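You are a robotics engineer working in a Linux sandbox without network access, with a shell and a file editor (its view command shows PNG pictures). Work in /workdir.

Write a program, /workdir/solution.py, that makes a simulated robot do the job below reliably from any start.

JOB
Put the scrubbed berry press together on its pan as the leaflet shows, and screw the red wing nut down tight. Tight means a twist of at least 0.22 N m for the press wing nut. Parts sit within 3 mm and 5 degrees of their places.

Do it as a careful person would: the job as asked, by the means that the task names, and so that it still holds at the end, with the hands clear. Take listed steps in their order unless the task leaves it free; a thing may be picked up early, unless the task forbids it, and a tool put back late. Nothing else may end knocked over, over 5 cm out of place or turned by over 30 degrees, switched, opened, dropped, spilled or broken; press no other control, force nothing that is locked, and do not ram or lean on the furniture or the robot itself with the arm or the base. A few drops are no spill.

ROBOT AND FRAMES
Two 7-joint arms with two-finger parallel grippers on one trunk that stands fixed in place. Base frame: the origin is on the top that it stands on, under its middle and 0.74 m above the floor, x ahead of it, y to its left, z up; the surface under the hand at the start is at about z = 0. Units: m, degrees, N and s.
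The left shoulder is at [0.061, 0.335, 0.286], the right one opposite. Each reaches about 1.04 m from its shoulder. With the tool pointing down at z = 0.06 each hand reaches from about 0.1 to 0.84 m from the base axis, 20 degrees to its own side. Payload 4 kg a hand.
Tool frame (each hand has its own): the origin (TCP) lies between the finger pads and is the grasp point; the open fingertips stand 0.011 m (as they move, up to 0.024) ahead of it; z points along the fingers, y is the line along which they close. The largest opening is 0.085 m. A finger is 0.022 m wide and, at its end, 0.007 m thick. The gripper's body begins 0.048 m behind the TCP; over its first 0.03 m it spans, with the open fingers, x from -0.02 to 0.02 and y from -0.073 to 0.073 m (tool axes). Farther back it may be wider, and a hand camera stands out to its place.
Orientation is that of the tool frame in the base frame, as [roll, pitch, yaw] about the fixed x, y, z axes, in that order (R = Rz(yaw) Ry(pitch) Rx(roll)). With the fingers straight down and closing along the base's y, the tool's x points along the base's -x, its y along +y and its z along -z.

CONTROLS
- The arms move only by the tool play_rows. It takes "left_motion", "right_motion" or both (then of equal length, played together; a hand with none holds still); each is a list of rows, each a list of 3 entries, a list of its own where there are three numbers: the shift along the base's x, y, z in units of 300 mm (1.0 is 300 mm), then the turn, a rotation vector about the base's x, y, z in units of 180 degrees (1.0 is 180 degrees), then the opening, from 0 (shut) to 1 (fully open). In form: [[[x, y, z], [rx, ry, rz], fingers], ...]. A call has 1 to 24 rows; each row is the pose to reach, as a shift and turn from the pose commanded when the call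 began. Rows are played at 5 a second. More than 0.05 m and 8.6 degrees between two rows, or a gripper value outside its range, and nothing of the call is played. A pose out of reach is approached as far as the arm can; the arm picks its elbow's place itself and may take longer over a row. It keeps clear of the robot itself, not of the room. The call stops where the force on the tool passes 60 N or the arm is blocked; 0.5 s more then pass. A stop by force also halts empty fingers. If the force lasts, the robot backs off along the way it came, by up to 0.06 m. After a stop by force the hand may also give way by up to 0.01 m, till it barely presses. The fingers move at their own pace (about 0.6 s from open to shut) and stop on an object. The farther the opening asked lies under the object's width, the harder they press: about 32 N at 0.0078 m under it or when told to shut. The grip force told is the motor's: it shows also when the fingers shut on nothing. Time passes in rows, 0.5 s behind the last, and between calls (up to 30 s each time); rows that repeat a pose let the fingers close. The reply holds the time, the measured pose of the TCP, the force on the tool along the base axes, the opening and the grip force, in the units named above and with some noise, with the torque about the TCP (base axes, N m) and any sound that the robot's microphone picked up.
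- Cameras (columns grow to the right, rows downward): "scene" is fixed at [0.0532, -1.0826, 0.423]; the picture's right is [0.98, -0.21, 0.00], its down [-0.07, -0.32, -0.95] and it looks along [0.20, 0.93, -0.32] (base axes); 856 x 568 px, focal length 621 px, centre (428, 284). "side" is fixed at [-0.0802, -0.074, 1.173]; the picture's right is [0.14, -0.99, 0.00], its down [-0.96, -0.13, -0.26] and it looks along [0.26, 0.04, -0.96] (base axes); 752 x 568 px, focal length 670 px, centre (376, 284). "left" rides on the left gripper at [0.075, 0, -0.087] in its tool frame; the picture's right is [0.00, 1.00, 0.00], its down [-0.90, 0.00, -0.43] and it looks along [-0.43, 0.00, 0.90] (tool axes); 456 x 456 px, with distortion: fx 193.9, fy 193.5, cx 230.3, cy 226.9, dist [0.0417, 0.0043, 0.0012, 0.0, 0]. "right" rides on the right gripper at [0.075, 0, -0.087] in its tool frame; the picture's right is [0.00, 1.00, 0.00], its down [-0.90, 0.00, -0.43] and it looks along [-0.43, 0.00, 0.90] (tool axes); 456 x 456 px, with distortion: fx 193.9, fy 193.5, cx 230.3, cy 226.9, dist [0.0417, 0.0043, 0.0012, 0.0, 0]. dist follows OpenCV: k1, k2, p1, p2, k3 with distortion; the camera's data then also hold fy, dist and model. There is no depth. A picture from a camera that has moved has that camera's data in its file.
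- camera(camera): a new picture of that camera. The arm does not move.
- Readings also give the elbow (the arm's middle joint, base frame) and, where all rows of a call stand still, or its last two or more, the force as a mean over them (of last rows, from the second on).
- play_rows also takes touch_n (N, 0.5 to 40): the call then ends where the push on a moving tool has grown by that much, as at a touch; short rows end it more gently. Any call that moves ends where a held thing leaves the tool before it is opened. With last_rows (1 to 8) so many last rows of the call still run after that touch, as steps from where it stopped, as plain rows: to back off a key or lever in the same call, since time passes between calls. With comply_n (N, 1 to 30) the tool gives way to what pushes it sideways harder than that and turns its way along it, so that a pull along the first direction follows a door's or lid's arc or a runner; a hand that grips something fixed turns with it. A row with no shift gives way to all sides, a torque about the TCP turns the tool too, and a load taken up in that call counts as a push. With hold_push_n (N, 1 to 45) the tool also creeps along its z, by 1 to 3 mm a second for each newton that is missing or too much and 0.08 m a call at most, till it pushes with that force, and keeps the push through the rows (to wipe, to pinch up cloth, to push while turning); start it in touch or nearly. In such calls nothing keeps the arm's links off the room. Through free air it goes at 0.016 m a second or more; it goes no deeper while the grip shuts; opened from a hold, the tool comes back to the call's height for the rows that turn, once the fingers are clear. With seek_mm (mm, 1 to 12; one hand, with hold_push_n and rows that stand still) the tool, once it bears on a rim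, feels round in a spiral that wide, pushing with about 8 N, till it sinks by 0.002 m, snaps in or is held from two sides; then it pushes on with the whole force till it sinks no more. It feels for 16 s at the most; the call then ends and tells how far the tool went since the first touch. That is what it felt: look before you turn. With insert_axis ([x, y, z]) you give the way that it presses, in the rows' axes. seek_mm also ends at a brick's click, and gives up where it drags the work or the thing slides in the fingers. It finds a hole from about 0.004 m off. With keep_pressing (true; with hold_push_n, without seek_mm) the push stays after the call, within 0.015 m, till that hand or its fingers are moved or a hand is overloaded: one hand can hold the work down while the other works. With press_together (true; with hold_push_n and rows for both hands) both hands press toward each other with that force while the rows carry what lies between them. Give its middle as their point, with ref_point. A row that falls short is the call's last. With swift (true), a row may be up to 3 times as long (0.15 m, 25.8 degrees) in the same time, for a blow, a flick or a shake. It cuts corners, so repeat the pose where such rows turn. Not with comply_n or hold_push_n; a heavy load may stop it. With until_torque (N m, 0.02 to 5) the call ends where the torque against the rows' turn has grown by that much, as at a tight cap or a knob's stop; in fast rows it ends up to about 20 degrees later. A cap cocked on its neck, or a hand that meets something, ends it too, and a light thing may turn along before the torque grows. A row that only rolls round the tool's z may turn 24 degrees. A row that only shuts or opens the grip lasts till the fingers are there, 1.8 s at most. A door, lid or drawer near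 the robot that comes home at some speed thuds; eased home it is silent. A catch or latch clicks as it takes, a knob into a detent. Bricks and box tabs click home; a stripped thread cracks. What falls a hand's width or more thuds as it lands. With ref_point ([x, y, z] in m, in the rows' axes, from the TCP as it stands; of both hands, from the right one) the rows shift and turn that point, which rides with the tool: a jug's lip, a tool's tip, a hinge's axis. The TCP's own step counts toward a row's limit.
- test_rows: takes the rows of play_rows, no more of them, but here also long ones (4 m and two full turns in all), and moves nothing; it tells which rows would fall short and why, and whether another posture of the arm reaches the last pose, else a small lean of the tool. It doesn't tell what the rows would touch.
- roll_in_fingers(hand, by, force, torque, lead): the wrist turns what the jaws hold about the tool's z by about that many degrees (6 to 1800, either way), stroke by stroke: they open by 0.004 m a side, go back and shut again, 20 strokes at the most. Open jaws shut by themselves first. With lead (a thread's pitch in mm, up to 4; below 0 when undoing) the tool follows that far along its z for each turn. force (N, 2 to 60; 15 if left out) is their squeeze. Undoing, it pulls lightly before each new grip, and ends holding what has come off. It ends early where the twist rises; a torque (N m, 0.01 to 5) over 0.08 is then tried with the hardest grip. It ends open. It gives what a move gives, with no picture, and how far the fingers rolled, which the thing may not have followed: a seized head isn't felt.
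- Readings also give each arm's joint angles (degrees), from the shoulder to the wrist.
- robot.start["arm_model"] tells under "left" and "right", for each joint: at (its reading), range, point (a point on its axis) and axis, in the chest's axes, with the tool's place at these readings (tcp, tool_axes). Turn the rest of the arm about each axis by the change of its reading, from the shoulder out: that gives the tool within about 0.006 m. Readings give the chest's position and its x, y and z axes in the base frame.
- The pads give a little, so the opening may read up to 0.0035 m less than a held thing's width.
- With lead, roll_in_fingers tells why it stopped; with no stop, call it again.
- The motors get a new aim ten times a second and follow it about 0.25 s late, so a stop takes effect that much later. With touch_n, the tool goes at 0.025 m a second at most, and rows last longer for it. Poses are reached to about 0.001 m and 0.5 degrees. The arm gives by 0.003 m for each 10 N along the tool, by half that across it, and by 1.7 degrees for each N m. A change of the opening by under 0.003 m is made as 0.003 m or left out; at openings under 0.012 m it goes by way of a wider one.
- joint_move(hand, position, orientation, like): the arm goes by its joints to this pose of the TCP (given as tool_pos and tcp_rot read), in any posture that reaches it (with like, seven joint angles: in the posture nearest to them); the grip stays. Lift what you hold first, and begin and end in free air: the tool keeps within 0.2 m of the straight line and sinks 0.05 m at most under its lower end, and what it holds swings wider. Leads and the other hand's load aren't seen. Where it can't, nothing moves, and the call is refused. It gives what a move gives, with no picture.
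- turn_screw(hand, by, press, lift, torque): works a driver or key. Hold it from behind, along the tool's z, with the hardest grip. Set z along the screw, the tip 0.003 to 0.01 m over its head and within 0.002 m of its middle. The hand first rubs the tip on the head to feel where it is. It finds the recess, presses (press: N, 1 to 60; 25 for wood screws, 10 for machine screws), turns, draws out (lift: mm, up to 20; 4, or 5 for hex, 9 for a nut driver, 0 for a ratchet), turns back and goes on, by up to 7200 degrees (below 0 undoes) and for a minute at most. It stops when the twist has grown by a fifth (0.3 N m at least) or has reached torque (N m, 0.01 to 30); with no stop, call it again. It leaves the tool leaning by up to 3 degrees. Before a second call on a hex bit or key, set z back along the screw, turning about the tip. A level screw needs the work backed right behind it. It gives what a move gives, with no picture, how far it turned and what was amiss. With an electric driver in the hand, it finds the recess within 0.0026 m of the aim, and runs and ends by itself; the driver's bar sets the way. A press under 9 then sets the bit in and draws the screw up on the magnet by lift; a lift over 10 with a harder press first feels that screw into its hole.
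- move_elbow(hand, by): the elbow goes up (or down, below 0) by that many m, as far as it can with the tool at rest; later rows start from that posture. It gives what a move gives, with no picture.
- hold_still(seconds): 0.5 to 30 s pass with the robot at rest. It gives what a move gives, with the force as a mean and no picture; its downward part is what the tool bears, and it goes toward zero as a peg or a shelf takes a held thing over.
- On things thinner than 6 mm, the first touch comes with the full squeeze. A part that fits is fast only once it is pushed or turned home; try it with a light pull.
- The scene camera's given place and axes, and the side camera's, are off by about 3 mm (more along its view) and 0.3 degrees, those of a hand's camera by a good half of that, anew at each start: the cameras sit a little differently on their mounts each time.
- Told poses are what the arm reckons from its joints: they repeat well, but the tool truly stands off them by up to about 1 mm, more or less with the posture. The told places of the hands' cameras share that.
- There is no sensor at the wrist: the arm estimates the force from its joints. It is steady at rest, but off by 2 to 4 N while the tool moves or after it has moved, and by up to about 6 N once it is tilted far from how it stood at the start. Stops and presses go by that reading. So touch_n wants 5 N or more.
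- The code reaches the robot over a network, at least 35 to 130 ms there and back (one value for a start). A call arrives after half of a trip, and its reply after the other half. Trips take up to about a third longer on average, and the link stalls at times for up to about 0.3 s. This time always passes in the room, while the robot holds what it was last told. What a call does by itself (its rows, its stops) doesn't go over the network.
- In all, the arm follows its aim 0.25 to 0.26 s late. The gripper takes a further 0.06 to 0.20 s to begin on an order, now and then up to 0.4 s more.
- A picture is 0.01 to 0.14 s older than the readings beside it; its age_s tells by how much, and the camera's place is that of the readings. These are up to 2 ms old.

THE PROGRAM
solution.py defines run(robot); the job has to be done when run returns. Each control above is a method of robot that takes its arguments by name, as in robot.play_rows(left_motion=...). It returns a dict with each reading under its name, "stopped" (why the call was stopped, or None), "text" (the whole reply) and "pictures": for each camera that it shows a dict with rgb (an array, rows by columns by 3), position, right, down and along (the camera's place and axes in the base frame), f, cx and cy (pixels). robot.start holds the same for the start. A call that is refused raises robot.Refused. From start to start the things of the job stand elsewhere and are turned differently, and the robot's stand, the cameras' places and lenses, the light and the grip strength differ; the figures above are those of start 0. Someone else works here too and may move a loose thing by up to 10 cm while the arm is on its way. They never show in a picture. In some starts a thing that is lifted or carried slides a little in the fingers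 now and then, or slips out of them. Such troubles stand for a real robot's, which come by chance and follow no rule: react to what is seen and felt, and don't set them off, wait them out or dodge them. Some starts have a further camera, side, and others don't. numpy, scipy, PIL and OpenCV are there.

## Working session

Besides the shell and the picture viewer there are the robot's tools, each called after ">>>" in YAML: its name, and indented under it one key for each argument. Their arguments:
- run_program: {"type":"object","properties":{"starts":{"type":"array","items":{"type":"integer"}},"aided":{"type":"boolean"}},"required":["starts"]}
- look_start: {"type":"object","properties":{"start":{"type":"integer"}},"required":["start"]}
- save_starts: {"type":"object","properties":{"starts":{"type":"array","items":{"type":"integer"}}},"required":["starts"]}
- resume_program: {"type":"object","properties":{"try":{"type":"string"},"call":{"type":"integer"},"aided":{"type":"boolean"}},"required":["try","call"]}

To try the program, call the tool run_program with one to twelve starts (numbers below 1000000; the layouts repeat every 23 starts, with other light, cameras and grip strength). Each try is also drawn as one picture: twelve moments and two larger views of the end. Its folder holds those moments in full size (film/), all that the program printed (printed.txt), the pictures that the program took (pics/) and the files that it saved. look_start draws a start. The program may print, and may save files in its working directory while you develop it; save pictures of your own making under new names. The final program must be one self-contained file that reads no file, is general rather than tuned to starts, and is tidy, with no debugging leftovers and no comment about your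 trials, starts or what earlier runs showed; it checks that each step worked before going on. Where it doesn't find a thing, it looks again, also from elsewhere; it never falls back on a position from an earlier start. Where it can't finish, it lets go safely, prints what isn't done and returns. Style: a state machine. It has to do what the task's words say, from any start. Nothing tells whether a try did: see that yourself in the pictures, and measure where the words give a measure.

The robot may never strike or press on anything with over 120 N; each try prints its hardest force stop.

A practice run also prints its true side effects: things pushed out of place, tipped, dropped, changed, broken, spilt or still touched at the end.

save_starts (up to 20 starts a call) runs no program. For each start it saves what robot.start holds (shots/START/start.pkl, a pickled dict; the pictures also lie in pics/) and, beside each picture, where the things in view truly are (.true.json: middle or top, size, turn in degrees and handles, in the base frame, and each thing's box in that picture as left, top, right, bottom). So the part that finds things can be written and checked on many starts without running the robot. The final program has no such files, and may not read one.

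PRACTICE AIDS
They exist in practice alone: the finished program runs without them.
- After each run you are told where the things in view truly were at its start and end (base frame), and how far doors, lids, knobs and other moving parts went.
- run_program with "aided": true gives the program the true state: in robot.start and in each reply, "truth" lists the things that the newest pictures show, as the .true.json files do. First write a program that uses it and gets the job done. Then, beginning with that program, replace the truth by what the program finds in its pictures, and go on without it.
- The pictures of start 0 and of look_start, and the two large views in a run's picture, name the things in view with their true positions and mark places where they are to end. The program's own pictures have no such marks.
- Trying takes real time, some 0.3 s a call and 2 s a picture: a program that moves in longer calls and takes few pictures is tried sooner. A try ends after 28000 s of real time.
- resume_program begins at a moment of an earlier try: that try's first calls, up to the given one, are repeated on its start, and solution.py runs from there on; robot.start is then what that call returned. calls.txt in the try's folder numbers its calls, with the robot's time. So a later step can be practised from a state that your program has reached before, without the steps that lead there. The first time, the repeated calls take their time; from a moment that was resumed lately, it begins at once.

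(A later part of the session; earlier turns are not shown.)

```bash
cd /workdir && cat src/f_find.py
```

```text
# ---------------------------------------------------------------- finding things

def grid(centre, half, spacing, z=0.0):
    """Points of a level square or oblong about centre."""
    steps = [np.arange(-count, count + 1) * spacing for count in np.round(np.broadcast_to(half, 2) / spacing)]
    return np.stack(np.meshgrid(centre[0] + steps[0], centre[1] + steps[1], [z], indexing="ij"), axis=-1)[:, :, 0]


def placement(body, offsets, line_maps, others=(), samples=100):
    """The body shifted by that of the offsets which best fits the line maps (one for each view), and its score."""
    total, count = np.zeros(len(offsets)), np.full(len(offsets), 0.3 * samples)
    for view, lines in line_maps.items():
        edges = body.visible_edges(view, others, masked=False)
        edges = edges[::len(edges) // samples + 1]
        points = apply(body.pose, edges[:, :3])
        x, y = view.outline(points, edges[:, 3:] @ body.pose[:3, :3].T)[1].T
        pixels = view.project(points + offsets[:, None])
        found, clear = lookup(lines, pixels), lookup(view.clear, pixels)
        total += ((found[..., 0] * (x * x - y * y) + found[..., 1] * 2 * x * y) * clear).sum(axis=1)
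        count += clear.sum(axis=1)
    scores = total / count
    return scores.max(), Body(body.shape, shift(*offsets[scores.argmax()]) @ body.pose)


def best_placement(shape, poses, half, spacing, views, others=(), axes=np.eye(3)):
    """The body that fits the pictures best, of those at the poses or up to half off them along the first two axes."""
    offsets = grid((0, 0), half, spacing).reshape(-1, 3) @ axes.T
    line_maps = {view: blurred(view.lines, max(1.0, 0.5 * spacing * view.focal[0] / length(view.eye - poses[0][:3, 3])))
                 for view in views}
    return max((placement(Body(shape, pose), offsets, line_maps, others) for pose in poses), key=first)[1]


def relocated(body, views, others, turning=3.0, within=0.003):
    """The body where the views show it, if that is within a short way of its pose. It may turn about the upright."""
    body = best_placement(body.shape, [body.pose], within, 0.001, views, others)
    return refined(body, views, (0.002, 0.002, 0, 0, 0, turning), others, reaches=(3, 2))


def leaned(stave, slot, views, others):
    """The pose of the stave in its slot. It is taken to lean as before, unless the views clearly show otherwise."""
    poses = (slot @ STAVE.turns[:, None] @ LEANS).reshape(-1, 4, 4)
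    poses = sorted(poses, key=lambda pose: np.abs(pose - stave.pose).sum())
    before = support(Body(stave.shape, poses[0]), views, others)[0]
    if before > 0.5:
        return poses[0]
    score, pose = max(((support(Body(stave.shape, pose), views, others)[0], pose) for pose in poses[1:3]), key=first)
    return pose if score > max(before + 0.15, 0.4) else poses[0]


def nearest_views(point, views, count=6):
    return sorted((view for view in views if view.sees(point)), key=lambda view: length(view.eye - point))[:count]


def learn_cast(view):
    """Takes the colour of the bare table, which fills most of the view, as neutral."""
    points = grid((0.28, view.eye[1]), (0.26, 0.4), 0.01).reshape(-1, 3)
    view.lens.cast = view.lens.cast + np.median(view.hues(points[view.sees(points)]), axis=0)


def find_pan(views):
    """The pan with its outlet on any of the ring's flats, or None."""
    points = grid((0.35, 0.0), (0.4, 0.7), 0.005, 0.06)
    votes = sum(view.sees(points) * np.where(view.hues(points)[..., 0] < -0.12, 1.0, -1.0) for view in views)
    disc = length(grid((0, 0), 0.14, 0.005))
    kernel = np.select([disc < 0.11, (disc > 0.125) & (disc < 0.14)], [1.0, -1.0])
    match = cv2.filter2D(np.sign(votes), -1, kernel, borderType=cv2.BORDER_CONSTANT)
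    x, y, _ = points[np.unravel_index(match.argmax(), match.shape)]
    pan = best_placement(PAN, [shift(x, y) @ turn("z", angle) for angle in range(160, 205, 5)], 0.033, 0.003, views)
    pan = refined(pan, views, (0.005, 0.005, 0, 0, 0, 4))
    score, count = support(pan, views)
    return pan if score > 0.3 and count > 150 else None


def sighted_pan(pan, view, others=()):
    """The pan where this one view shows it, which shares the errors of the hand that took the view."""
    pan = best_placement(PAN, [pan.pose], 0.007, 0.001, [view], others)
    return refined(pan, [view], (0.002, 0.002, 0.002, 0, 0, 0.5), others, reaches=(2.5, 2, 2))


def calibrate(lens, pan, views):
    """Learns where the camera truly sits from views of the pan from several sides; gives the pan."""
    slopes = np.vstack([np.hstack([np.eye(3, 2), -view.tool[:3, :3]]) for view in views])
    offsets = np.concatenate([sighted_pan(pan, view).middle - pan.middle for view in views])
    found = np.linalg.solve(slopes.T @ slopes + np.diag([0, 0, 0.02, 0.02, 0.02]), slopes.T @ offsets)
    pan, lens.mount = Body(PAN, shift(*found[:2]) @ pan.pose), shift(*found[2:]) @ lens.mount
    for reaches in ((3, 2, 2), (1.5, 1.5)):
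        def moved(values, start=pan.pose):
            return nudged(start, [values[0], values[1], 0, 0, 0, values[2]])

        def place(values, view):
            return view.camera @ inverse(nudged(np.eye(4), values[3:])) @ inverse(view.camera) @ moved(values)

        found = fit_edges([(view, pan.visible_edges(view)) for view in views], place,
                          (0.002, 0.002, 3, 0.002, 0.002, 0.002, 0.05, 0.05, 0.1), reaches)
        pan, lens.mount = Body(PAN, moved(found)), lens.mount @ nudged(np.eye(4), found[3:])
    return pan


def turn_to_outlet(pan, views):
    """The turn that makes the pan's x axis point to the hole in its floor, or None. Stains have less contrast."""
    patch = grid((OUTLET, 0), 0.008, 0.002, FLOOR).reshape(-1, 3)
    greys = np.array([[lookup(view.image, view.project(apply(pan.pose @ turned, patch))).mean(axis=1) for view in views]
                      for turned in POCKET_TURNS])
    contrasts = np.median(greys.std(axis=2) / (greys.mean(axis=2) + 1), axis=1)
    return POCKET_TURNS[contrasts.argmax()] if contrasts.max() > 1.5 * np.sort(contrasts)[-2] else None


def find_leaflet(views, pan):
    """The leaflet on its stand behind the pan, or None."""
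    centre = pan.pose[:3, 3] + [0.22, 0, 0]
    views = nearest_views(centre, views, 8)
    poses = [shift(*centre) @ turn("z", angle) for angle in range(-15, 16, 3)]
    leaflet = best_placement(LEAFLET, poses, (0.12, 0.36), 0.01, views)
    leaflet = refined(leaflet, views, (0.01, 0.01, 0, 0, 0, 3), reaches=(6, 4, 3))
    return leaflet if support(leaflet, views)[0] > 0.5 else None


def tinted(kind, view, points):
    return length(view.hues(points) - kind.hue) < 0.06 + 0.2 * length(np.array(kind.hue))


def likeness(kind, views, cells, others, glinting):
    """In what share of the views each cell looks like the kind. Metal is as grey as the bench, but not blank."""
    votes, count = np.zeros(cells.shape[:2]), np.full(cells.shape[:2], 0.3)
    for view in views:
        pixels = view.project(cells)
        weight = lookup(view.free_of(others), pixels) * np.clip(unit(view.eye - cells)[..., 2] * 2 - 0.8, 0, 1)
        alike = tinted(kind, view, cells)
        if kind.hue == METAL:
            alike = alike * lookup(view.glints if glinting else view.busy, pixels)
        votes += weight * alike
        count += weight
    return votes / count


def patches(kind, views, centre, half, others, lying=False):
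    """Places on the bench about centre that look like the kind, each after its merit; the best first.

    A standing strainer is best known by the glint on its top.
    """
    spacing, glinting = 0.004, kind is STRAINER and not lying
    cells = grid(centre, half, spacing, 0.034 if glinting else min(kind.shape.middle[2], 0.02))
    radius = kind.shape.radius if lying else length(kind.shape.points[:, :2]).max()
    inside = length(grid((0, 0), 1.5 * radius + 0.008, spacing)) < radius
    kernel = inside / inside.sum() - 0.5 * ~inside / (~inside).sum()
    match = cv2.filter2D(likeness(kind, views, cells, others, glinting), -1, kernel, borderType=cv2.BORDER_CONSTANT)
    while match.max() > 0.03:
        cell = cells[np.unravel_index(match.argmax(), match.shape)]
        yield match.max(), cell
        match[length(cells - cell) < 1.3 * radius + 0.01] = 0


def tinted_share(kind, body, views, others):
    points = body.middle + 0.7 * (body.points - body.middle)
    shown = np.array([lookup(view.free_of(others), view.project(points)) for view in views])
    return (shown * [tinted(kind, view, points) for view in views]).sum() / (shown.sum() + 1)


def overlap(body, others):
    """How deep the body lies in any of the others."""
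    return -min(other.distance(body.points, 0.01).min() for other in others)


def turned_to_lugs(hoop, views, others):
    """The pose of the hoop that has its lugs on the right two of its eight flats."""
    lugs = Shape(*hoop.shape.solids, edges=[edge for lug in LUGS for edge in lug.rims if edge[:, 2].max() > 0.022])
    return max((hoop.pose @ turn("z", angle) for angle in range(0, HOOP.period, 45)),
               key=lambda pose: support(Body(lugs, pose), views, others)[0])


def candidates(kind, views, centre, half, others, count, lying=False):
    """Up to count bodies of the kind that stand, or lie, on the bench about centre; the likeliest first."""
    rest, period, found = kind.lying[0] if lying else np.eye(4), 360 if lying else kind.period, []
    within = 0.012 + length(kind.shape.points[:, :2]).max() / 5
    for merit, cell in itertools.islice(patches(kind, views, centre, half, others), count + 3):
        near = nearest_views(cell, views)
        poses = [shift(*cell[:2]) @ turn("z", angle) @ rest for angle in range(0, period or 1, 9)]
        body = best_placement(kind.shape, poses, within, 0.003, near, others)
        body = refined(body, near, (0.004, 0.004, 0, 0, 0, 5 * bool(kind.period)), others)
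        if kind is HOOP:
            body.pose = turned_to_lugs(body, near, others)
        if overlap(body, others) < 0.007 and tinted_share(kind, body, near, others) > 0.3:
            score, points = support(body, near, others)
            found.append((score * points / (points + 60) + 0.6 * merit, body))
    return [body for score, body in sorted(found, key=first, reverse=True) if score > kind.sure + 0.15][:count]


def sieve_wall(views, centre, others):
    """The middle of the holed wall that a lying strainer near centre turns upward, and the heading of its axis.

    The holes fill a band that is longer about the axis than along it. Without enough holes, both are None.
    """
    cells = grid(centre, 0.04, 0.001, 0.024)
    holes = np.mean([lookup(view.holes * view.free_of(others), view.project(cells)) for view in views], axis=0)
    density = blurred(holes, 5)
    if density.max() < 0.06:
        return None, None
    middle = cells[np.unravel_index(density.argmax(), density.shape)]
    band = length(cells - middle) < 0.015
    return middle, heading(np.linalg.eigh(np.cov(cells[band][:, :2].T, aweights=holes[band]))[1][:, 0])


def lying_strainer(views, centre, others):
    """The strainer if near views show it on its side about centre, else None. Its edges alone would mislead."""
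    middle, axis = sieve_wall(views, centre, others)
    if middle is None:
        return None
    rest = shift(*-apply(ON_ITS_SIDE, SIEVE_MIDDLE)[:2]) @ ON_ITS_SIDE
    poses = [shift(*middle[:2]) @ turn("z", axis + flip + angle) @ rest
             for flip in (0, 180) for angle in range(-21, 22, 3)]
    return best_placement(STRAINER.shape, poses, 0.001, 0.001, views, others)


def unexplained_lines(view, others):
    """The view's line map without the edges of the known bodies."""
    mask = np.ones(view.clear.shape, np.float32)
    for body in others:
        for pixel in view.project(apply(body.pose, body.visible_edges(view, others)[:, :3])).round().astype(int):
            cv2.circle(mask, pixel.tolist(), 2, 0, -1)
    return blurred(view.lines * mask[..., None], 1.5)


def laid_down(kind, body):
    """The body laid exactly on the bench if it lies about so, else None."""
    for lying in kind.lying:
        laid = Body(body.shape, shift(*body.middle[:2]) @ turn("z", heading(body.pose[:2, 2])) @ lying)
        if laid.distance(body.points).max() < 0.0035:
            return laid
    return None


def wedged(slot, views, others):
    """The likeliest ways for a stave to stand askew in the slot, tilted toward one of its edges."""
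    offsets = 0.002 * np.array(list(itertools.product(range(-8, 9), (-1, 0, 1), range(15)))) @ slot[:3, :3].T
    line_maps = {view: unexplained_lines(view, others) for view in views}
    found = [placement(Body(STAVE.shape, slot @ lean @ turn("y", angle)), offsets, line_maps, others, samples=60)
             for lean in LEANS for angle in range(-48, 49, 3)]
    return [refined(body, views, (0.002,) * 3 + (3,) * 3, others, reaches=(3, 2))
            for _, body in sorted(found, key=first, reverse=True)[:3]]


def toppled(kind, views, foot, others):
    """Bodies of the kind that lie or lean near where its foot came down, each with its foot toward that point."""
    shape, spacing = kind.shape, 0.005
    cells = np.stack([grid(foot, 0.15, spacing, z) for z in np.arange(spacing, 0.17, spacing)], axis=2)
    tints = np.array([tinted(kind, view, cells) for view in views])
    alike = (tints & [view.sees(cells) for view in views]).sum(axis=0)
    unlike = (~tints & [lookup(view.free_of(others), view.project(cells)) > 0.99 for view in views]).sum(axis=0)
    room = (alike >= 2) & (unlike <= (alike > 2)) & (np.min([body.distance(cells, 0.01) for body in others], 0) > 0)
    middles, padded = np.argwhere(room[..., :24]), np.pad(room, 10)
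    line_maps = {view: unexplained_lines(view, others) for view in views}
    core, found = np.array([(x, 0, z) for x in (-0.01, 0.01) for z in (-0.038, 0, 0.038)]), []
    for tilt, roll in itertools.product((2, *range(10, 91, 10)), np.arange(0, 180, 22.5)):
        for yaw in np.arange(0, 360 if tilt < 90 else 180, 10 / np.sin(np.radians(tilt))):
            attitude = turn("z", yaw) @ turn("y", tilt) @ turn("z", roll)
            steps = np.round(apply(attitude, core) / spacing).astype(int) + 10
            places = cells[tuple(middles[padded[tuple((middles[:, None] + steps).T)].all(axis=0)].T)]
            if len(places):
                centre = places.mean(axis=0)
                body = Body(shape, shift(*centre) @ attitude @ shift(*-shape.middle))
                found.append(placement(body, places - centre, line_maps, samples=30))
    for _, body in sorted(found, key=first, reverse=True)[:12]:
        body = refined(body, views, (0.004,) * 3 + (10,) * 3, others, reaches=(4, 3, 3, 2))
        if length(apply(body.pose, 2 * shape.middle) - foot * [1, 1, 0]) < length(body.pose[:3, 3] - foot * [1, 1, 0]):
            body.pose = body.pose @ shift(*2 * shape.middle) @ turn("x", 180)
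        body = laid_down(kind, body) or body
        if body.points[:, 2].min() > -0.005 and overlap(body, others) < 0.0055:
            yield body


def likeliest(kind, bodies, views, others, favoured=()):
    """That of the bodies which the views bear out best, or None if they bear out none. The favoured need less."""
    scores = [(score * count / (count + 20) + 0.1 * (body in favoured), body)
              for body in (*bodies, *favoured) for score, count in [support(body, views, others)]]
    score, body = max(scores, key=first, default=(0, None))
    return body if score > (0.5 if kind is STAVE else kind.sure) else None


def swung(body, view):
    """The held body as the view shows it: it may have swung a little between the pads."""
    return refined(body, [view], (0.001, 0, 0.001, 0, 1.5, 0), reaches=(3, 2), axes=view.tool[:3, :3])


def sagged(hoop, view, pivot):
    """The held hoop as the view shows it: if the pads have no more than the end of its lug, its far side sags."""
    axis, slides = unit(np.cross(UP, hoop.middle - pivot)), np.arange(-0.016, 0.017, 0.001)[:, None]
    poses, line_maps = [swivelled(hoop.pose, pivot, angle * axis) for angle in range(-4, 13)], {view: view.lines}
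    _, found = max((placement(Body(hoop.shape, pose), slides * pose[:3, 2], line_maps) for pose in poses), key=first)
    found = refined(found, [view], (0.0005, 0.0005, 0.002, 1, 1, 0.5), reaches=(3, 2))
    askew = angle_between(found.pose[:3, 2], hoop.pose[:3, 2]) > 2
    return found if askew and support(found, [view])[0] > support(hoop, [view])[0] + 0.03 else hoop


def cocked(hoop, views, others):
    """The ways in which a hoop that seems to sit on the staves could be caught on their tops, fitted to the views."""
    poses = [swivelled(np.eye(4), apply(turned, (-0.06, 0, 0.017)), -8 * turned[:3, 1]) for turned in POCKET_TURNS]
    return [refined(Body(hoop.shape, hoop.pose @ pose), views, (0.002, 0.002, 0.001, 1, 1, 1), others)
            for pose in poses + [shift(z=0.017)]]


def slid(body, view):
    """The held body as the view shows it: it may have slid down between the pads."""
    edges = body.visible_edges(view)
    points = apply(body.pose, edges[:, :3])
    pixels, normals = view.outline(points, edges[:, 3:] @ body.pose[:3, :3].T)
    telling = np.minimum(((view.project(points - 0.001 * UP) - pixels) * normals).sum(axis=1) ** 2, 0.25)
    drops = np.arange(-0.001, 0.025, 0.0005)
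    pixels = view.project(points - drops[:, None, None] * UP)
    weights = telling * lookup(view.clear, pixels)
    scores = (view.agreement(pixels, normals) * weights).sum(axis=1) / (weights.sum(axis=1) + 0.3)
    best = (scores - 0.12 * np.minimum(np.abs(drops) / 0.003, 1)).argmax()
    return Body(body.shape, shift(z=-drops[best]) @ body.pose)
```

```bash
cd /workdir && cat src/j_job.py
```

```text
# ---------------------------------------------------------------- the job

OPEN_HAND = hand_spheres(FULL_OPENING)
PARKED = np.radians([0, -30, 0, 55, 0, 55])
RELEASE_PLAY = 0.008
SEATED_WITHIN = 0.0035
PROBES = 0.001 * np.array([(0, 0, 0), (2, 0, 0), (-2, 0, 0), (0, 1.5, 0), (0, -1.5, 0), (4, 0, 0), (-4, 0, 0),
                           (6, 0, 0), (-6, 0, 0)])
SNUG_TORQUE = 0.2
TIGHT_TORQUE = 0.4
MOST_STROKES = 45
SETBACKS_PER_SEAT = 14
LOOK_HEIGHT = 0.135


@dataclass(eq=False)
class Part(Body):
    kind: Kind = None
    seat: Seat = None

    @property
    def leaning(self):
        return not self.upright and not laid_down(self.kind, self)

    def spheres(self, frame):
        """The part as spheres in a frame that has this pose in the part's own."""
        points = self.shape.points[::len(self.shape.points) // 90 + 1]
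        return np.pad(apply(inverse(frame), points), ((0, 0), (0, 1)), constant_values=0.001)


@dataclass(eq=False)
class Task:
    """One trip of a part to a seat. While the part is carried, hold is the tool's pose in the part's frame.

    foot is where the part's origin is thought to be, and searched lists where it was looked for in vain.
    For the nut, strokes counts the turns of the wrist, and torque is what the last of them ran up against.
    """
    part: Part
    seat: Seat
    arm: Arm
    grip: Grip
    way: Way
    foot: np.ndarray
    hold: np.ndarray = None
    searched: list = field(default_factory=list)
    setbacks: int = 0
    strokes: int = 0
    torque: float = 0.0

    @property
    def rise(self):
        """How far the hand is above the end of its way."""
        return self.arm.height - self.way.end[2, 3]

    @property
    def gripped(self):
        return abs(self.arm.opening - self.grip.width) < min(0.004, self.grip.width / 2)


class Job:
    """The state machine. Each state is a method that returns the next state, or raises a Setback."""

    def __init__(self, robot):
        self.readings = Readings(robot)
        self.arms = [Arm(self.readings, hand) for hand in ("left", "right")]
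        self.views = [arm.first_view for arm in self.arms]
        self.world = self.rack = self.task = self.active = None
        self.parts, self.pans, self.mishaps = [], {}, Counter()
        self.setbacks = 0

    def run(self):
        for view in self.views:
            learn_cast(view)
        state = self.locate_pan
        while state != self.finish and self.setbacks < SETBACKS_PER_SEAT:
            try:
                state = state()
            except Setback as setback:
                print(f"Setback in {state.__name__}: {setback}")
                self.setbacks += 1
                if self.task:
                    state = self.recover
        self.finish()

    @property
    def open_seats(self):
        return [seat for seat in SEATS if not any(part.seat is seat for part in self.parts)]

    # ------------------------------------------------------------ getting about

    def travel(self, arm, posture, carried=OPEN_HAND):
        if self.active not in (None, arm):
            self.park(self.active)
        self.active = arm
        for via in self.world.route(arm, posture, carried):
            arm.swing(via)

    def park(self, arm):
        self.travel(arm, np.append(PARKED, np.clip(arm.posture[6], -2, 2)))
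        self.world.resting[arm], self.active = arm.body(), None

    def retreat(self):
        """Takes the hand up into free air, as far as the arm goes: along its way if it is on that, else straight up."""
        arm, way, rise = self.active or self.task.arm, self.task.way, self.task.rise
        offset = arm.pose[:3, 3] - way.at(rise)[:3, 3]
        with suppress(OutOfReach):
            if length(offset) < 0.02:
                arm.aim = arm.pose
                arm.go(*[shift(*(offset + pose[:3, 3] - arm.pose[:3, 3])) @ arm.pose for pose in way.between(rise, 1)],
                       stride=0.015)
            arm.rise_to(HOVER - 0.001)

    def look_from(self, arms, eye, azimuths=range(0, 360, 30), tilts=(10, 25)):
        """A view from the point eye by the first of the arms that gets there, in a list; else an empty list."""
        for arm in arms:
            goals = np.array([aimed(azimuth, tilt) for azimuth in azimuths for tilt in tilts])
            goals[:, :3, 3] = eye - goals[:, :3, :3] @ arm.lens.mount[:3, 3]
            posture = self.world.best_posture(arm, goals, OPEN_HAND)
            if posture is not None:
                self.travel(arm, posture)
                if arm.opening < FULL_OPENING - 0.01:
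                    arm.set_opening(FULL_OPENING)
                return [arm.look()]
        return []

    def look_about(self, arms, point, radius, height):
        """Views from up to four sides of the point, from other ones after each setback."""
        eyes = [apply(turn("z", 35 * self.setbacks + azimuth), (radius, 0, height)) for azimuth in range(0, 360, 90)]
        return [view for eye in eyes for view in self.look_from(arms, point * [1, 1, 0] + eye, tilts=[10])]

    def look_over_side(self, arm):
        """Views of the arm's half of the bench, from other places after each setback."""
        centre = self.world.pan.pose[:3, 3] + apply(turn("z", 140 * self.setbacks), (0.04 * bool(self.setbacks), 0, 0))
        return [view for x, y in ((-0.15, 0.2), (0.1, 0.2), (0.13, 0.42), (-0.07, 0.45))
                for view in self.look_from([arm], centre + [x, arm.side * y, 0.42])]

    # ------------------------------------------------------------ planning

    def way_to_seat(self, arm, seat, grip, hold, start):
        turns = STRAINER.turns if seat.any_turn else seat.kind.turns
        ways = [Way(end) for end in self.world.pan.pose @ seat.pose @ turns @ hold]
        return self.world.best_way(arm, ways, [(hand_spheres(grip.width + RELEASE_PLAY), 0, ())], start)

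    def way_to_part(self, arm, part, grip, courses):
        """The best way for the open hand to the part, and back with it.

        The part may touch what it touches now, and a stave may slide along what it stands at or leans on.
        """
        ends = part.pose @ part.kind.turns @ grip.pose
        if part.pose[2, 2] > 0.9 and part.pose[2, 3] > 0.003:
            courses = STRAIGHT, SLANTED + [0.104, 0]
        free = self.world.gaps(part.spheres(inverse(part.pose))[:, None], arm, [part]) > 0.003
        height = ends[:, 2, 3].max()
        loads = [(hand_spheres(grip.width + grip.play), 0, ()), (OPEN_HAND, max(height + 0.059, LOOK_HEIGHT), ())]
        if not part.upright:
            loads.append((hand_spheres(grip.width), 0, [part]))
        ways = [Way(end, course, skew=True) for end in ends for course in courses]
        if free.any():
            slack = 0.007 if part.leaning or part in self.racked() else 0.001 * min(self.setbacks, 5)
            loads.append((part.spheres(grip.pose)[free] - [0, 0, 0, slack], height + 0.007, [part]))
        return self.world.best_way(arm, ways, loads, arm.posture)

    def picks(self, parts, grips, courses):
        """The ways to grip one of the parts, each as (cost, part, arm, grip, way)."""
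        found = []
        for part, (rank, grip), arm in itertools.product(parts, enumerate(grips), self.arms):
            way = self.way_to_part(arm, part, grip, courses)
            if way:
                habit = 0.2 * min(rank, 6) + 0.3 * (arm is not self.active) + 0.4 * self.mishaps[part, arm, grip]
                found.append((way.cost + habit, part, arm, grip, way))
        return found

    def free_spots(self, part):
        """The roomiest and nearest points of the bare bench, some on either side of the pan."""
        centre, spots = self.world.pan.pose[:3, 3], []
        points = grid((0.38, centre[1]), (0.2, 0.44), 0.04).reshape(-1, 3)
        room = np.min([body.distance(points + 0.03 * UP) for body in self.world.occluders(part)], 0) - part.shape.radius
        merits = np.minimum(room, 0.1) - 0.05 * length(points - part.middle) - 0.05 * length(points - centre)
        for best in np.argsort(-merits):
            if room[best] > 0.02 and all(length(points[best] - spot) > 0.1 for spot in spots):
                spots.append(points[best])
        sides = [spot[1] > centre[1] for spot in spots]
        return [spot for rank, spot in enumerate(spots) if rank < 4 or sides[:rank].count(sides[rank]) < 2]

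    def standing_room(self, part):
        """Seats to stand the part on for a while: for a stave the free slots of the rack."""
        to_pan = inverse(self.world.pan.pose)
        if part.kind is NUT and not part.upright:
            return [Seat(NUT, to_pan @ shift(*spot) @ turn("z", angle) @ ON_ITS_RIM, 0.0, short=0.002)
                    for spot in self.free_spots(part) for angle in range(0, 360, 45)]
        if part.kind is not STAVE:
            return [Seat(part.kind, to_pan @ shift(*spot), 0.0, True, 0.005) for spot in self.free_spots(part)]
        others = self.world.occluders(part, self.rack)
        return [Seat(STAVE, to_pan @ slot, slot[2, 3] + SLOT_DEPTH) for slot in self.rack.pose @ SLOTS
                if min(body.distance(apply(slot, STAVE.shape.points)).min() for body in others) > 0.003]

    def lying_room(self, part):
        """Seats to lay a toppled part on, from which an arm can pick it up with a grip that also stands it up."""
        if part.upright:
            return []

        def reaches(arm, grip, seat):
            return self.way_to_seat(arm, seat, grip, grip.pose, arm.posture)

        kind, to_pan, stands = part.kind, inverse(self.world.pan.pose), self.standing_room(part)
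        able = [(arm, grip) for arm in self.arms for grip in kind.spare_grips + kind.grips
                if any(reaches(arm, grip, seat) for seat in stands)]
        seats = [Seat(kind, to_pan @ shift(*spot) @ turn("z", angle) @ lying, lying[2, 3], short=0.01)
                 for spot in self.free_spots(part) for angle in range(0, 360, 60) for lying in kind.lying]
        return [seat for seat in seats if any(reaches(arm, grip, seat) for arm, grip in able)]

    def best_task(self, picks, seats):
        """The best of the picks that also leads to one of the seats that there are for its part, or None."""
        best_cost, best, seats = np.inf, None, cache(seats)
        for cost, part, arm, grip, way in sorted(picks, key=first):
            for seat in seats(part) if cost + 0.4 < best_cost else ():
                onward = self.way_to_seat(arm, seat, grip, grip.pose, way.top)
                if onward and cost + onward.cost < best_cost:
                    best_cost, best = cost + onward.cost, Task(part, seat, arm, grip, way, part.pose[:3, 3])
        return best

    def task_for(self, parts, seat):
        """A trip of one of the parts to the seat, or else to where it can be gripped anew; or None."""
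        kind, courses = seat.kind, (STRAIGHT, SLANTED, FLAT)
        task = self.best_task(self.picks(parts, kind.grips, courses[:2]), lambda part: [seat])
        if task:
            return task
        picks = self.picks(parts, kind.spare_grips + kind.grips, courses)
        return (self.best_task(picks, self.standing_room)
                or self.best_task(picks + self.picks(parts, kind.lying_grips, courses), self.lying_room))

    def clearing_task(self, wanted, seat):
        """A trip that takes away a neighbour which keeps the hands from the wanted part, or None."""
        world, things = self.world, self.world.things
        neighbours = sorted((part for part in self.parts if not part.seat and part.kind not in (seat.kind, STAVE)),
                            key=lambda part: length(part.middle - wanted.middle))
        for count, neighbour in enumerate(neighbours[:4], 1):
            world.things = [thing for thing in things if thing not in neighbours[:count]]
            freed = self.task_for([wanted], seat)
            world.things = things
            if freed:
                picks = self.picks([neighbour], neighbour.kind.grips + neighbour.kind.spare_grips, (STRAIGHT, SLANTED))
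                return self.best_task(picks, lambda part: [
                    spot for spot in self.standing_room(part)
                    if length((world.pan.pose @ spot.pose)[:3, 3] - wanted.middle) > 0.22])
        return None

    # ------------------------------------------------------------ looking

    def racked(self):
        """For each slot of the rack the stave that stands in it, or None."""
        staves = [part for part in self.parts
                  if part.kind is STAVE and part.pose[2, 2] > 0.98 and part in self.world.things]
        return [next((stave for stave in staves if length(stave.pose[:3, 3] - slot[:3, 3]) < 0.005), None)
                for slot in self.rack.pose @ SLOTS]

    def sight_rack(self, views):
        """Corrects the rack's place by the views, and with it the staves in it."""
        racked = self.racked()
        rack = Body(rack_shape([stave and inverse(self.rack.pose) @ stave.pose for stave in racked]), self.rack.pose)
        self.rack.pose = relocated(rack, views, self.world.occluders(self.rack, *racked), turning=1).pose
        for stave, slot in zip(racked, self.rack.pose @ SLOTS):
            if stave:
                stave.pose = leaned(stave, slot, views, self.world.occluders(stave))

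    def sight(self, part, views):
        """Corrects the part's place by the views; tells whether the last of them shows it there.

        A stave has little outline against the others, so it is placed by the rack that it stands in.
        """
        others, sure = self.world.occluders(part), part.kind.sure
        if part.kind is STRAINER and not part.upright:
            wall, _ = sieve_wall(views[:1], part.middle, others)
            return wall is not None and length((wall - apply(part.pose, SIEVE_MIDDLE))[:2]) < 0.008
        if part in self.racked():
            self.sight_rack(views)
            found, sure = part, sure / 2
        elif part.leaning:
            found = refined(part, views, (0.001,) * 3 + (1,) * 3, others)
        else:
            found = relocated(part, views, others, turning=3 * bool(part.kind.period or not part.upright))
        seen = support(found, views[-1:], others)[0] > sure
        if seen:
            part.pose = found.pose
        return seen

    def sight_pushed(self, views):
        """Corrects the places of standing parts that the views show a short way off: a falling part may push them."""
        for part in self.parts:
            near, others = nearest_views(part.middle, views), self.world.occluders(part)
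            loose = part in self.world.things and not part.seat and part.upright and part.kind not in (STAVE, STRAINER)
            if loose and len(near) > 1 and support(part, near, others)[0] < part.kind.sure - 0.1:
                found = relocated(part, near, others, turning=3 * bool(part.kind.period), within=0.03)
                if support(found, near, others)[0] > part.kind.sure + 0.1:
                    part.pose = found.pose

    def pan_in(self, views, *held):
< truncated lines 300-388 >
....shape, body.pose, kind) for body in found]
            world.things = [self.rack] + parts
        self.parts, self.views, self.setbacks = parts, [], 0
        return self.choose

    def other_place(self, arms, views):
        """Where to look for the lost part next: in turns where the whole bench looks most like it, and where it was."""
        task = self.task
        task.searched.append(task.foot)
        if len(task.searched) % 3 == 0:
            return task.searched[0]
        views = views + [view for arm in arms for view in self.look_over_side(arm)]
        query = task.part.kind, views, *self.world.bench, self.world.occluders()
        places = [body.middle for body in candidates(*query, 1)]
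        places += [cell for _, cell in itertools.islice(patches(*query, lying=task.part.kind is STRAINER), 6)]
        return next((place for place in places if length(place - task.searched).min() > 0.03), task.part.pose[:3, 3])

    def fallen_strainer(self, arms, views):
        """The strainer if a near look shows it on its side where the views have something like it, else None."""
        others = self.world.occluders()
        _, spot = next(patches(STRAINER, views, self.task.foot, 0.16, others, lying=True), (0, self.task.foot))
        near = self.look_about(arms, spot, 0.03, 0.18)
        return lying_strainer(near, spot, others) if near else None

    def search(self):
        """Looks for a part that may not be where it was thought to be: first nearby, then all over the bench."""
        task, part, kind, world = self.task, self.task.part, self.task.part.kind, self.world
        if part in world.things:
            world.things.remove(part)
        arms, others = sorted(self.arms, key=lambda arm: arm is not task.arm), world.occluders()
        views = self.look_about(arms, task.foot, 0.1, 0.35)
        self.sight_pushed(views)
        found, in_slots = candidates(kind, views, task.foot, 0.16, others, 1), []
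        if len(views) > 1:
            found.append(relocated(Body(part.shape, part.pose), views, others, 3 * bool(kind.period), 0.006))
        if kind is NUT:
            found += candidates(kind, views, task.foot, 0.16, others, 1, lying=True)
        if kind is HOOP:
            home = Body(part.shape, world.pan.pose @ task.seat.pose)
            found += [home, *cocked(home, views, others)]
        if len(views) > 1 and kind is STAVE:
            self.sight_rack(views)
            empty = [slot for stave, slot in zip(self.racked(), self.rack.pose @ SLOTS) if not stave]
            found += toppled(kind, views, task.foot, others)
            found += [body for slot in empty if length((slot[:3, 3] - task.foot)[:2]) < 0.03
                      for body in wedged(slot, views, others)]
            in_slots = [refined(Body(part.shape, slot @ lean), views, (0.0005, 0.0005, 0, 0.5, 0.5, 0.5), others, (2,))
                        for slot in empty for lean in LEANS]
        fallen = kind is STRAINER and self.fallen_strainer(arms, views)
        body = fallen or likeliest(kind, found, views, others, in_slots)
        if not body:
            task.foot = self.other_place(arms, views)
            raise Setback(f"the {kind.name} was not found")
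        part.pose = body.pose
        world.things.append(part)
        if kind is STAVE:
            self.sight_rack(views)
        if task.seat in SEATS[:-1] and self.is_seated(part, task.seat, views):
            part.seat, self.setbacks = task.seat, 0
        return self.choose

    # ------------------------------------------------------------ the states that move a part

    def choose(self):
        """Plans the trip that fills the next seat, or else one that prepares for it.

        A part that leans goes first, since it may lean on the others.
        """
        if not self.open_seats:
            return self.finish
        seat = self.open_seats[0]
        loose = [part for part in self.parts if part.kind is seat.kind and not part.seat]
        leaning = [part for part in loose if part.leaning and part not in self.racked()]
        task = self.task_for(leaning, seat) or self.task_for(loose, seat) or self.clearing_task(loose[0], seat)
        if not task:
            raise Setback(f"no grip on the {seat.kind.name}")
        self.task = task
        if task.seat is not seat:
            self.setbacks += 1
            self.mishaps[task.part, task.arm, task.grip] += 1
        return self.approach

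    def approach(self):
        """Brings the open fingers about the part, looking at it on the way."""
        part, arm, way = self.task.part, self.task.arm, self.task.way
        self.travel(arm, way.top)
        hold, rise, views = inverse(part.pose) @ way.end, max(0.06, LOOK_HEIGHT - way.end[2, 3]), []
        arm.grip = FULL_OPENING
        arm.go(*way.between(1, rise), pause=1)
        for lower in (0.045, 0.0, 0.0):
            views.append(arm.look())
            if not self.sight(part, views):
                raise Setback(f"the {part.kind.name} is not where it was")
            if part.kind is HOOP and len(views) == 1:
                part.pose = turned_to_lugs(part, views, self.world.occluders(part))
            if length(difference(part.pose @ hold, way.end)[3:]) > 20:
                self.retreat()
                self.setbacks += 1
                return self.choose
            way.end, arm.grip = part.pose @ hold, self.task.grip.width + self.task.grip.play
            if rise > lower and arm.feel(way.at(rise), *way.between(rise, lower)):
                raise Setback(f"the hand met something on its way to the {part.kind.name}")
            rise = lower
        if length(way.end[:3, 3] - arm.pose[:3, 3]) > 0.001:
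            arm.aim = arm.pose
            arm.go(way.end, pause=1)
        return self.grasp

    def grasp(self):
        """Grips the part and lifts it. The pads square it up, save for shifts along them and a turn between them."""
        task, arm = self.task, self.task.arm
        arm.set_opening(0)
        if not task.gripped:
            raise Setback(f"the {task.part.kind.name} is not between the fingers")
        error = difference(inverse(task.way.end) @ arm.pose, np.eye(4)) * [1, 0, 1, 0, 1, 0]
        task.hold = inverse(task.part.pose) @ task.way.end @ nudged(np.eye(4), error)
        self.world.things.remove(task.part)
        arm.go(*task.way.between(0, 0.04), stride=0.01)
        arm.go(*task.way.between(0.04, 1))
        return self.carry

    def carry(self):
        """Brings the held part to just over its guide and lines it up."""
        task, arm, seat = self.task, self.task.arm, self.task.seat
        way = self.way_to_seat(arm, seat, task.grip, task.hold, arm.posture)
        if not way:
            raise Setback(f"no way to the seat of the {seat.kind.name}")
        task.way = way
        self.travel(arm, way.top, np.vstack([hand_spheres(task.grip.width), task.part.spheres(task.hold)]))
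        turned = heading((inverse(self.world.pan.pose @ seat.pose) @ way.end @ inverse(task.hold))[:2, 0])
        entry = seat.entry - seat.pose[2, 3]
        arm.go(way.at(entry + 0.04), pause=1)
        for rise in (entry + 0.018, entry + 0.008):
            way.end = self.measure().pose @ seat.pose @ turn("z", turned) @ task.hold
            arm.settle(way.at(rise), inverse(task.hold)[:3, 3])
        return self.insert

    def insert(self):
        """Lowers the part until it rests on its seat. Where it catches on a rim, it is tried a little to the side."""
        task, arm, way = self.task, self.task.arm, self.task.way
        place, entry = way.end @ inverse(task.hold), task.seat.entry - task.seat.pose[2, 3]
        for probe in apply(turn("z", heading(way.end[:2, 1]) + 90), PROBES):
            if probe.any():
                way.end = shift(*probe) @ place @ task.hold
                arm.rise_to(way.end[2, 3] + entry + 0.005)
                arm.settle(way.at(entry + 0.005), inverse(task.hold)[:3, 3])
            arm.sink_to(way.end[2, 3] + entry - 0.006, stride=0.0015)
            if task.rise < entry - 0.004:
                arm.sink_to(way.end[2, 3] - 0.004)
            if task.rise > task.seat.short + SEATED_WITHIN:
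                self.measure()
                way.end = shift(*probe) @ place @ task.hold
            if task.rise <= task.seat.short + SEATED_WITHIN:
                task.part.pose, task.hold = way.end @ inverse(task.hold), None
                task.foot = task.part.pose[:3, 3]
                self.world.things.append(task.part)
                return self.screw if task.seat is SEATS[-1] else self.release
        raise Setback(f"the {task.part.kind.name} did not go home")

    def release(self):
        task, arm = self.task, self.task.arm
        arm.set_opening(task.grip.width + RELEASE_PLAY)
        arm.go(Way(arm.aim, skew=True).at(0.04), stride=0.01)
        arm.grip = min(task.grip.width + 0.03, FULL_OPENING)
        arm.go(shift(z=0.03) @ arm.aim, pause=1)
        return self.check

    def check(self):
        """Makes sure from a picture that the part has stayed where it was put."""
        task = self.task
        views = [task.arm.look()]
        seen = self.sight(task.part, views)
        task.arm.go(task.way.at(1))
        if task.seat not in SEATS:
            return self.choose if seen and not task.part.leaning else self.search
        if not seen or not self.is_seated(task.part, task.seat, views):
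            raise Setback(f"the {task.part.kind.name} is not seen in its place")
        task.part.seat, self.setbacks = task.seat, 0
        return self.choose

    # ------------------------------------------------------------ the states that screw the nut down

    def screw(self):
        """Turns the nut by its hub for as far as the wrist can roll, or till it runs snug."""
        task, arm = self.task, self.task.arm
        task.strokes, task.torque = task.strokes + 1, 0.0
        if task.strokes > MOST_STROKES:
            raise Setback("the wing nut does not go down")
        stroke = max(arm.wrist_turn + 140, 0)
        if arm.twist(task.part.pose, -stroke, 4, hold_push_n=4, until_torque=SNUG_TORQUE):
            task.torque = SNUG_TORQUE
        return self.inspect_nut

    def tighten(self):
        """The hub would slip between the pads, so the fingers stay just clear of it and drive the wings."""
        task, arm = self.task, self.task.arm
        task.torque = 0.0
        if arm.twist(task.part.pose, -70, 1, until_torque=TIGHT_TORQUE + 0.05) and abs(arm.torque[2]) > TIGHT_TORQUE:
            task.torque = abs(arm.torque[2])
        return self.inspect_nut

    def inspect_nut(self):
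        """Lifts the hand off the nut and looks how that stands. A torque counts only once the nut is down."""
        task, arm, nut = self.task, self.task.arm, self.task.part
        arm.set_opening(task.grip.width + task.grip.play)
        arm.rise_to(task.way.end[2, 3] + 0.042)
        views, others, bottom = [arm.look()], self.world.occluders(nut), task.seat.pose[2, 3]
        poses = [shift(*nut.pose[:2, 3], bottom + 0.006) @ turn("z", angle) for angle in range(0, NUT.period, 5)]
        found = best_placement(nut.shape, poses, (0, 0.008), 0.002, views, others, turn("x", 90)[:3, :3])
        found = refined(found, views, (0, 0, 0.003, 0, 0, 3), others)
        if support(found, views, others)[0] < NUT.sure:
            arm.twist(nut.pose, -30 * np.sign(arm.wrist_turn), 7)
            raise Setback("the wing nut is not seen on the spindle")
        nut.pose = found.pose
        if nut.pose[2, 3] > bottom + SEATED_WITHIN:
            task.torque = 0.0
        if task.torque < TIGHT_TORQUE:
            return self.regrip
        nut.seat = task.seat
        arm.rise_to(HOVER)
        return self.choose

    def regrip(self):
        """Rolls the wrist back and brings the fingers about the nut's hub again."""
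        task, arm, nut = self.task, self.task.arm, self.task.part
        back = 70 - arm.wrist_turn
        back += wrapped(heading(nut.pose[:2, 0]) - heading(arm.pose[:2, 0]) - back, NUT.period)
        arm.twist(nut.pose, back, 7)
        goal = min(nut.pose @ NUT.turns @ NUT.grips[0].pose, key=lambda pose: length(difference(pose, arm.pose)[3:]))
        if arm.feel(shift(z=0.025) @ goal, goal):
            raise Setback("the hand met something on its way to the wing nut")
        arm.set_opening(task.grip.width + 0.004 if task.torque else 0)
        return self.tighten if task.torque else self.screw

    # ------------------------------------------------------------ the states for trouble, and the last ones

    def holds_part(self):
        return bool(self.task) and self.task.hold is not None and self.task.gripped

    def recover(self):
        """Takes the hand up into free air, and goes on from what it still holds."""
        task, arm = self.task, self.task.arm
        if task.strokes:
            return self.inspect_nut
        task.setbacks += 1
        self.mishaps[task.part, arm, task.grip] += 1
        if self.holds_part():
            self.retreat()
            return self.put_aside if task.setbacks > 1 else self.carry
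        if task.hold is not None:
            task.foot = (arm.pose @ inverse(task.hold))[:3, 3]
            task.part.pose, task.hold = task.way.end @ inverse(task.hold), None
        if arm.grip == 0:
            arm.set_opening(task.grip.width + RELEASE_PLAY)
        self.retreat()
        return self.choose if task.part.seat else self.search

    def put_aside(self):
        """Sends the held part to a free place instead of its seat."""
        task = self.task
        for seats in (self.standing_room(task.part), self.lying_room(task.part)):
            ways = [(self.way_to_seat(task.arm, seat, task.grip, task.hold, task.arm.posture), seat)
                    for seat in seats if not np.allclose(seat.pose, task.seat.pose)]
            ways = [(way.cost, seat) for way, seat in ways if way]
            if ways:
                task.seat = min(ways, key=first)[1]
                break
        return self.carry

    def finish(self):
        """Sets down what the hand may still hold, clears the hand away and tells how things stand."""
        with suppress(Setback):
            if self.holds_part():
                self.retreat()
                self.put_aside()
                self.carry()
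        with suppress(Setback):
            if self.holds_part():
                self.task.arm.sink_to(0.02)
            if self.active:
                self.active.set_opening(self.active.opening + RELEASE_PLAY)
                self.active.rise_to(HOVER)
                self.park(self.active)
        left = Counter(seat.kind.name for seat in self.open_seats)
        if left:
            print("Not done. Not in place: " + ", ".join(f"{count} x {name}" for name, count in left.items()) + ".")
        else:
            print(f"The press is put together. Its wing nut is down and took {self.task.torque:.2f} N m.")


def run(robot):
    Job(robot).run()
```

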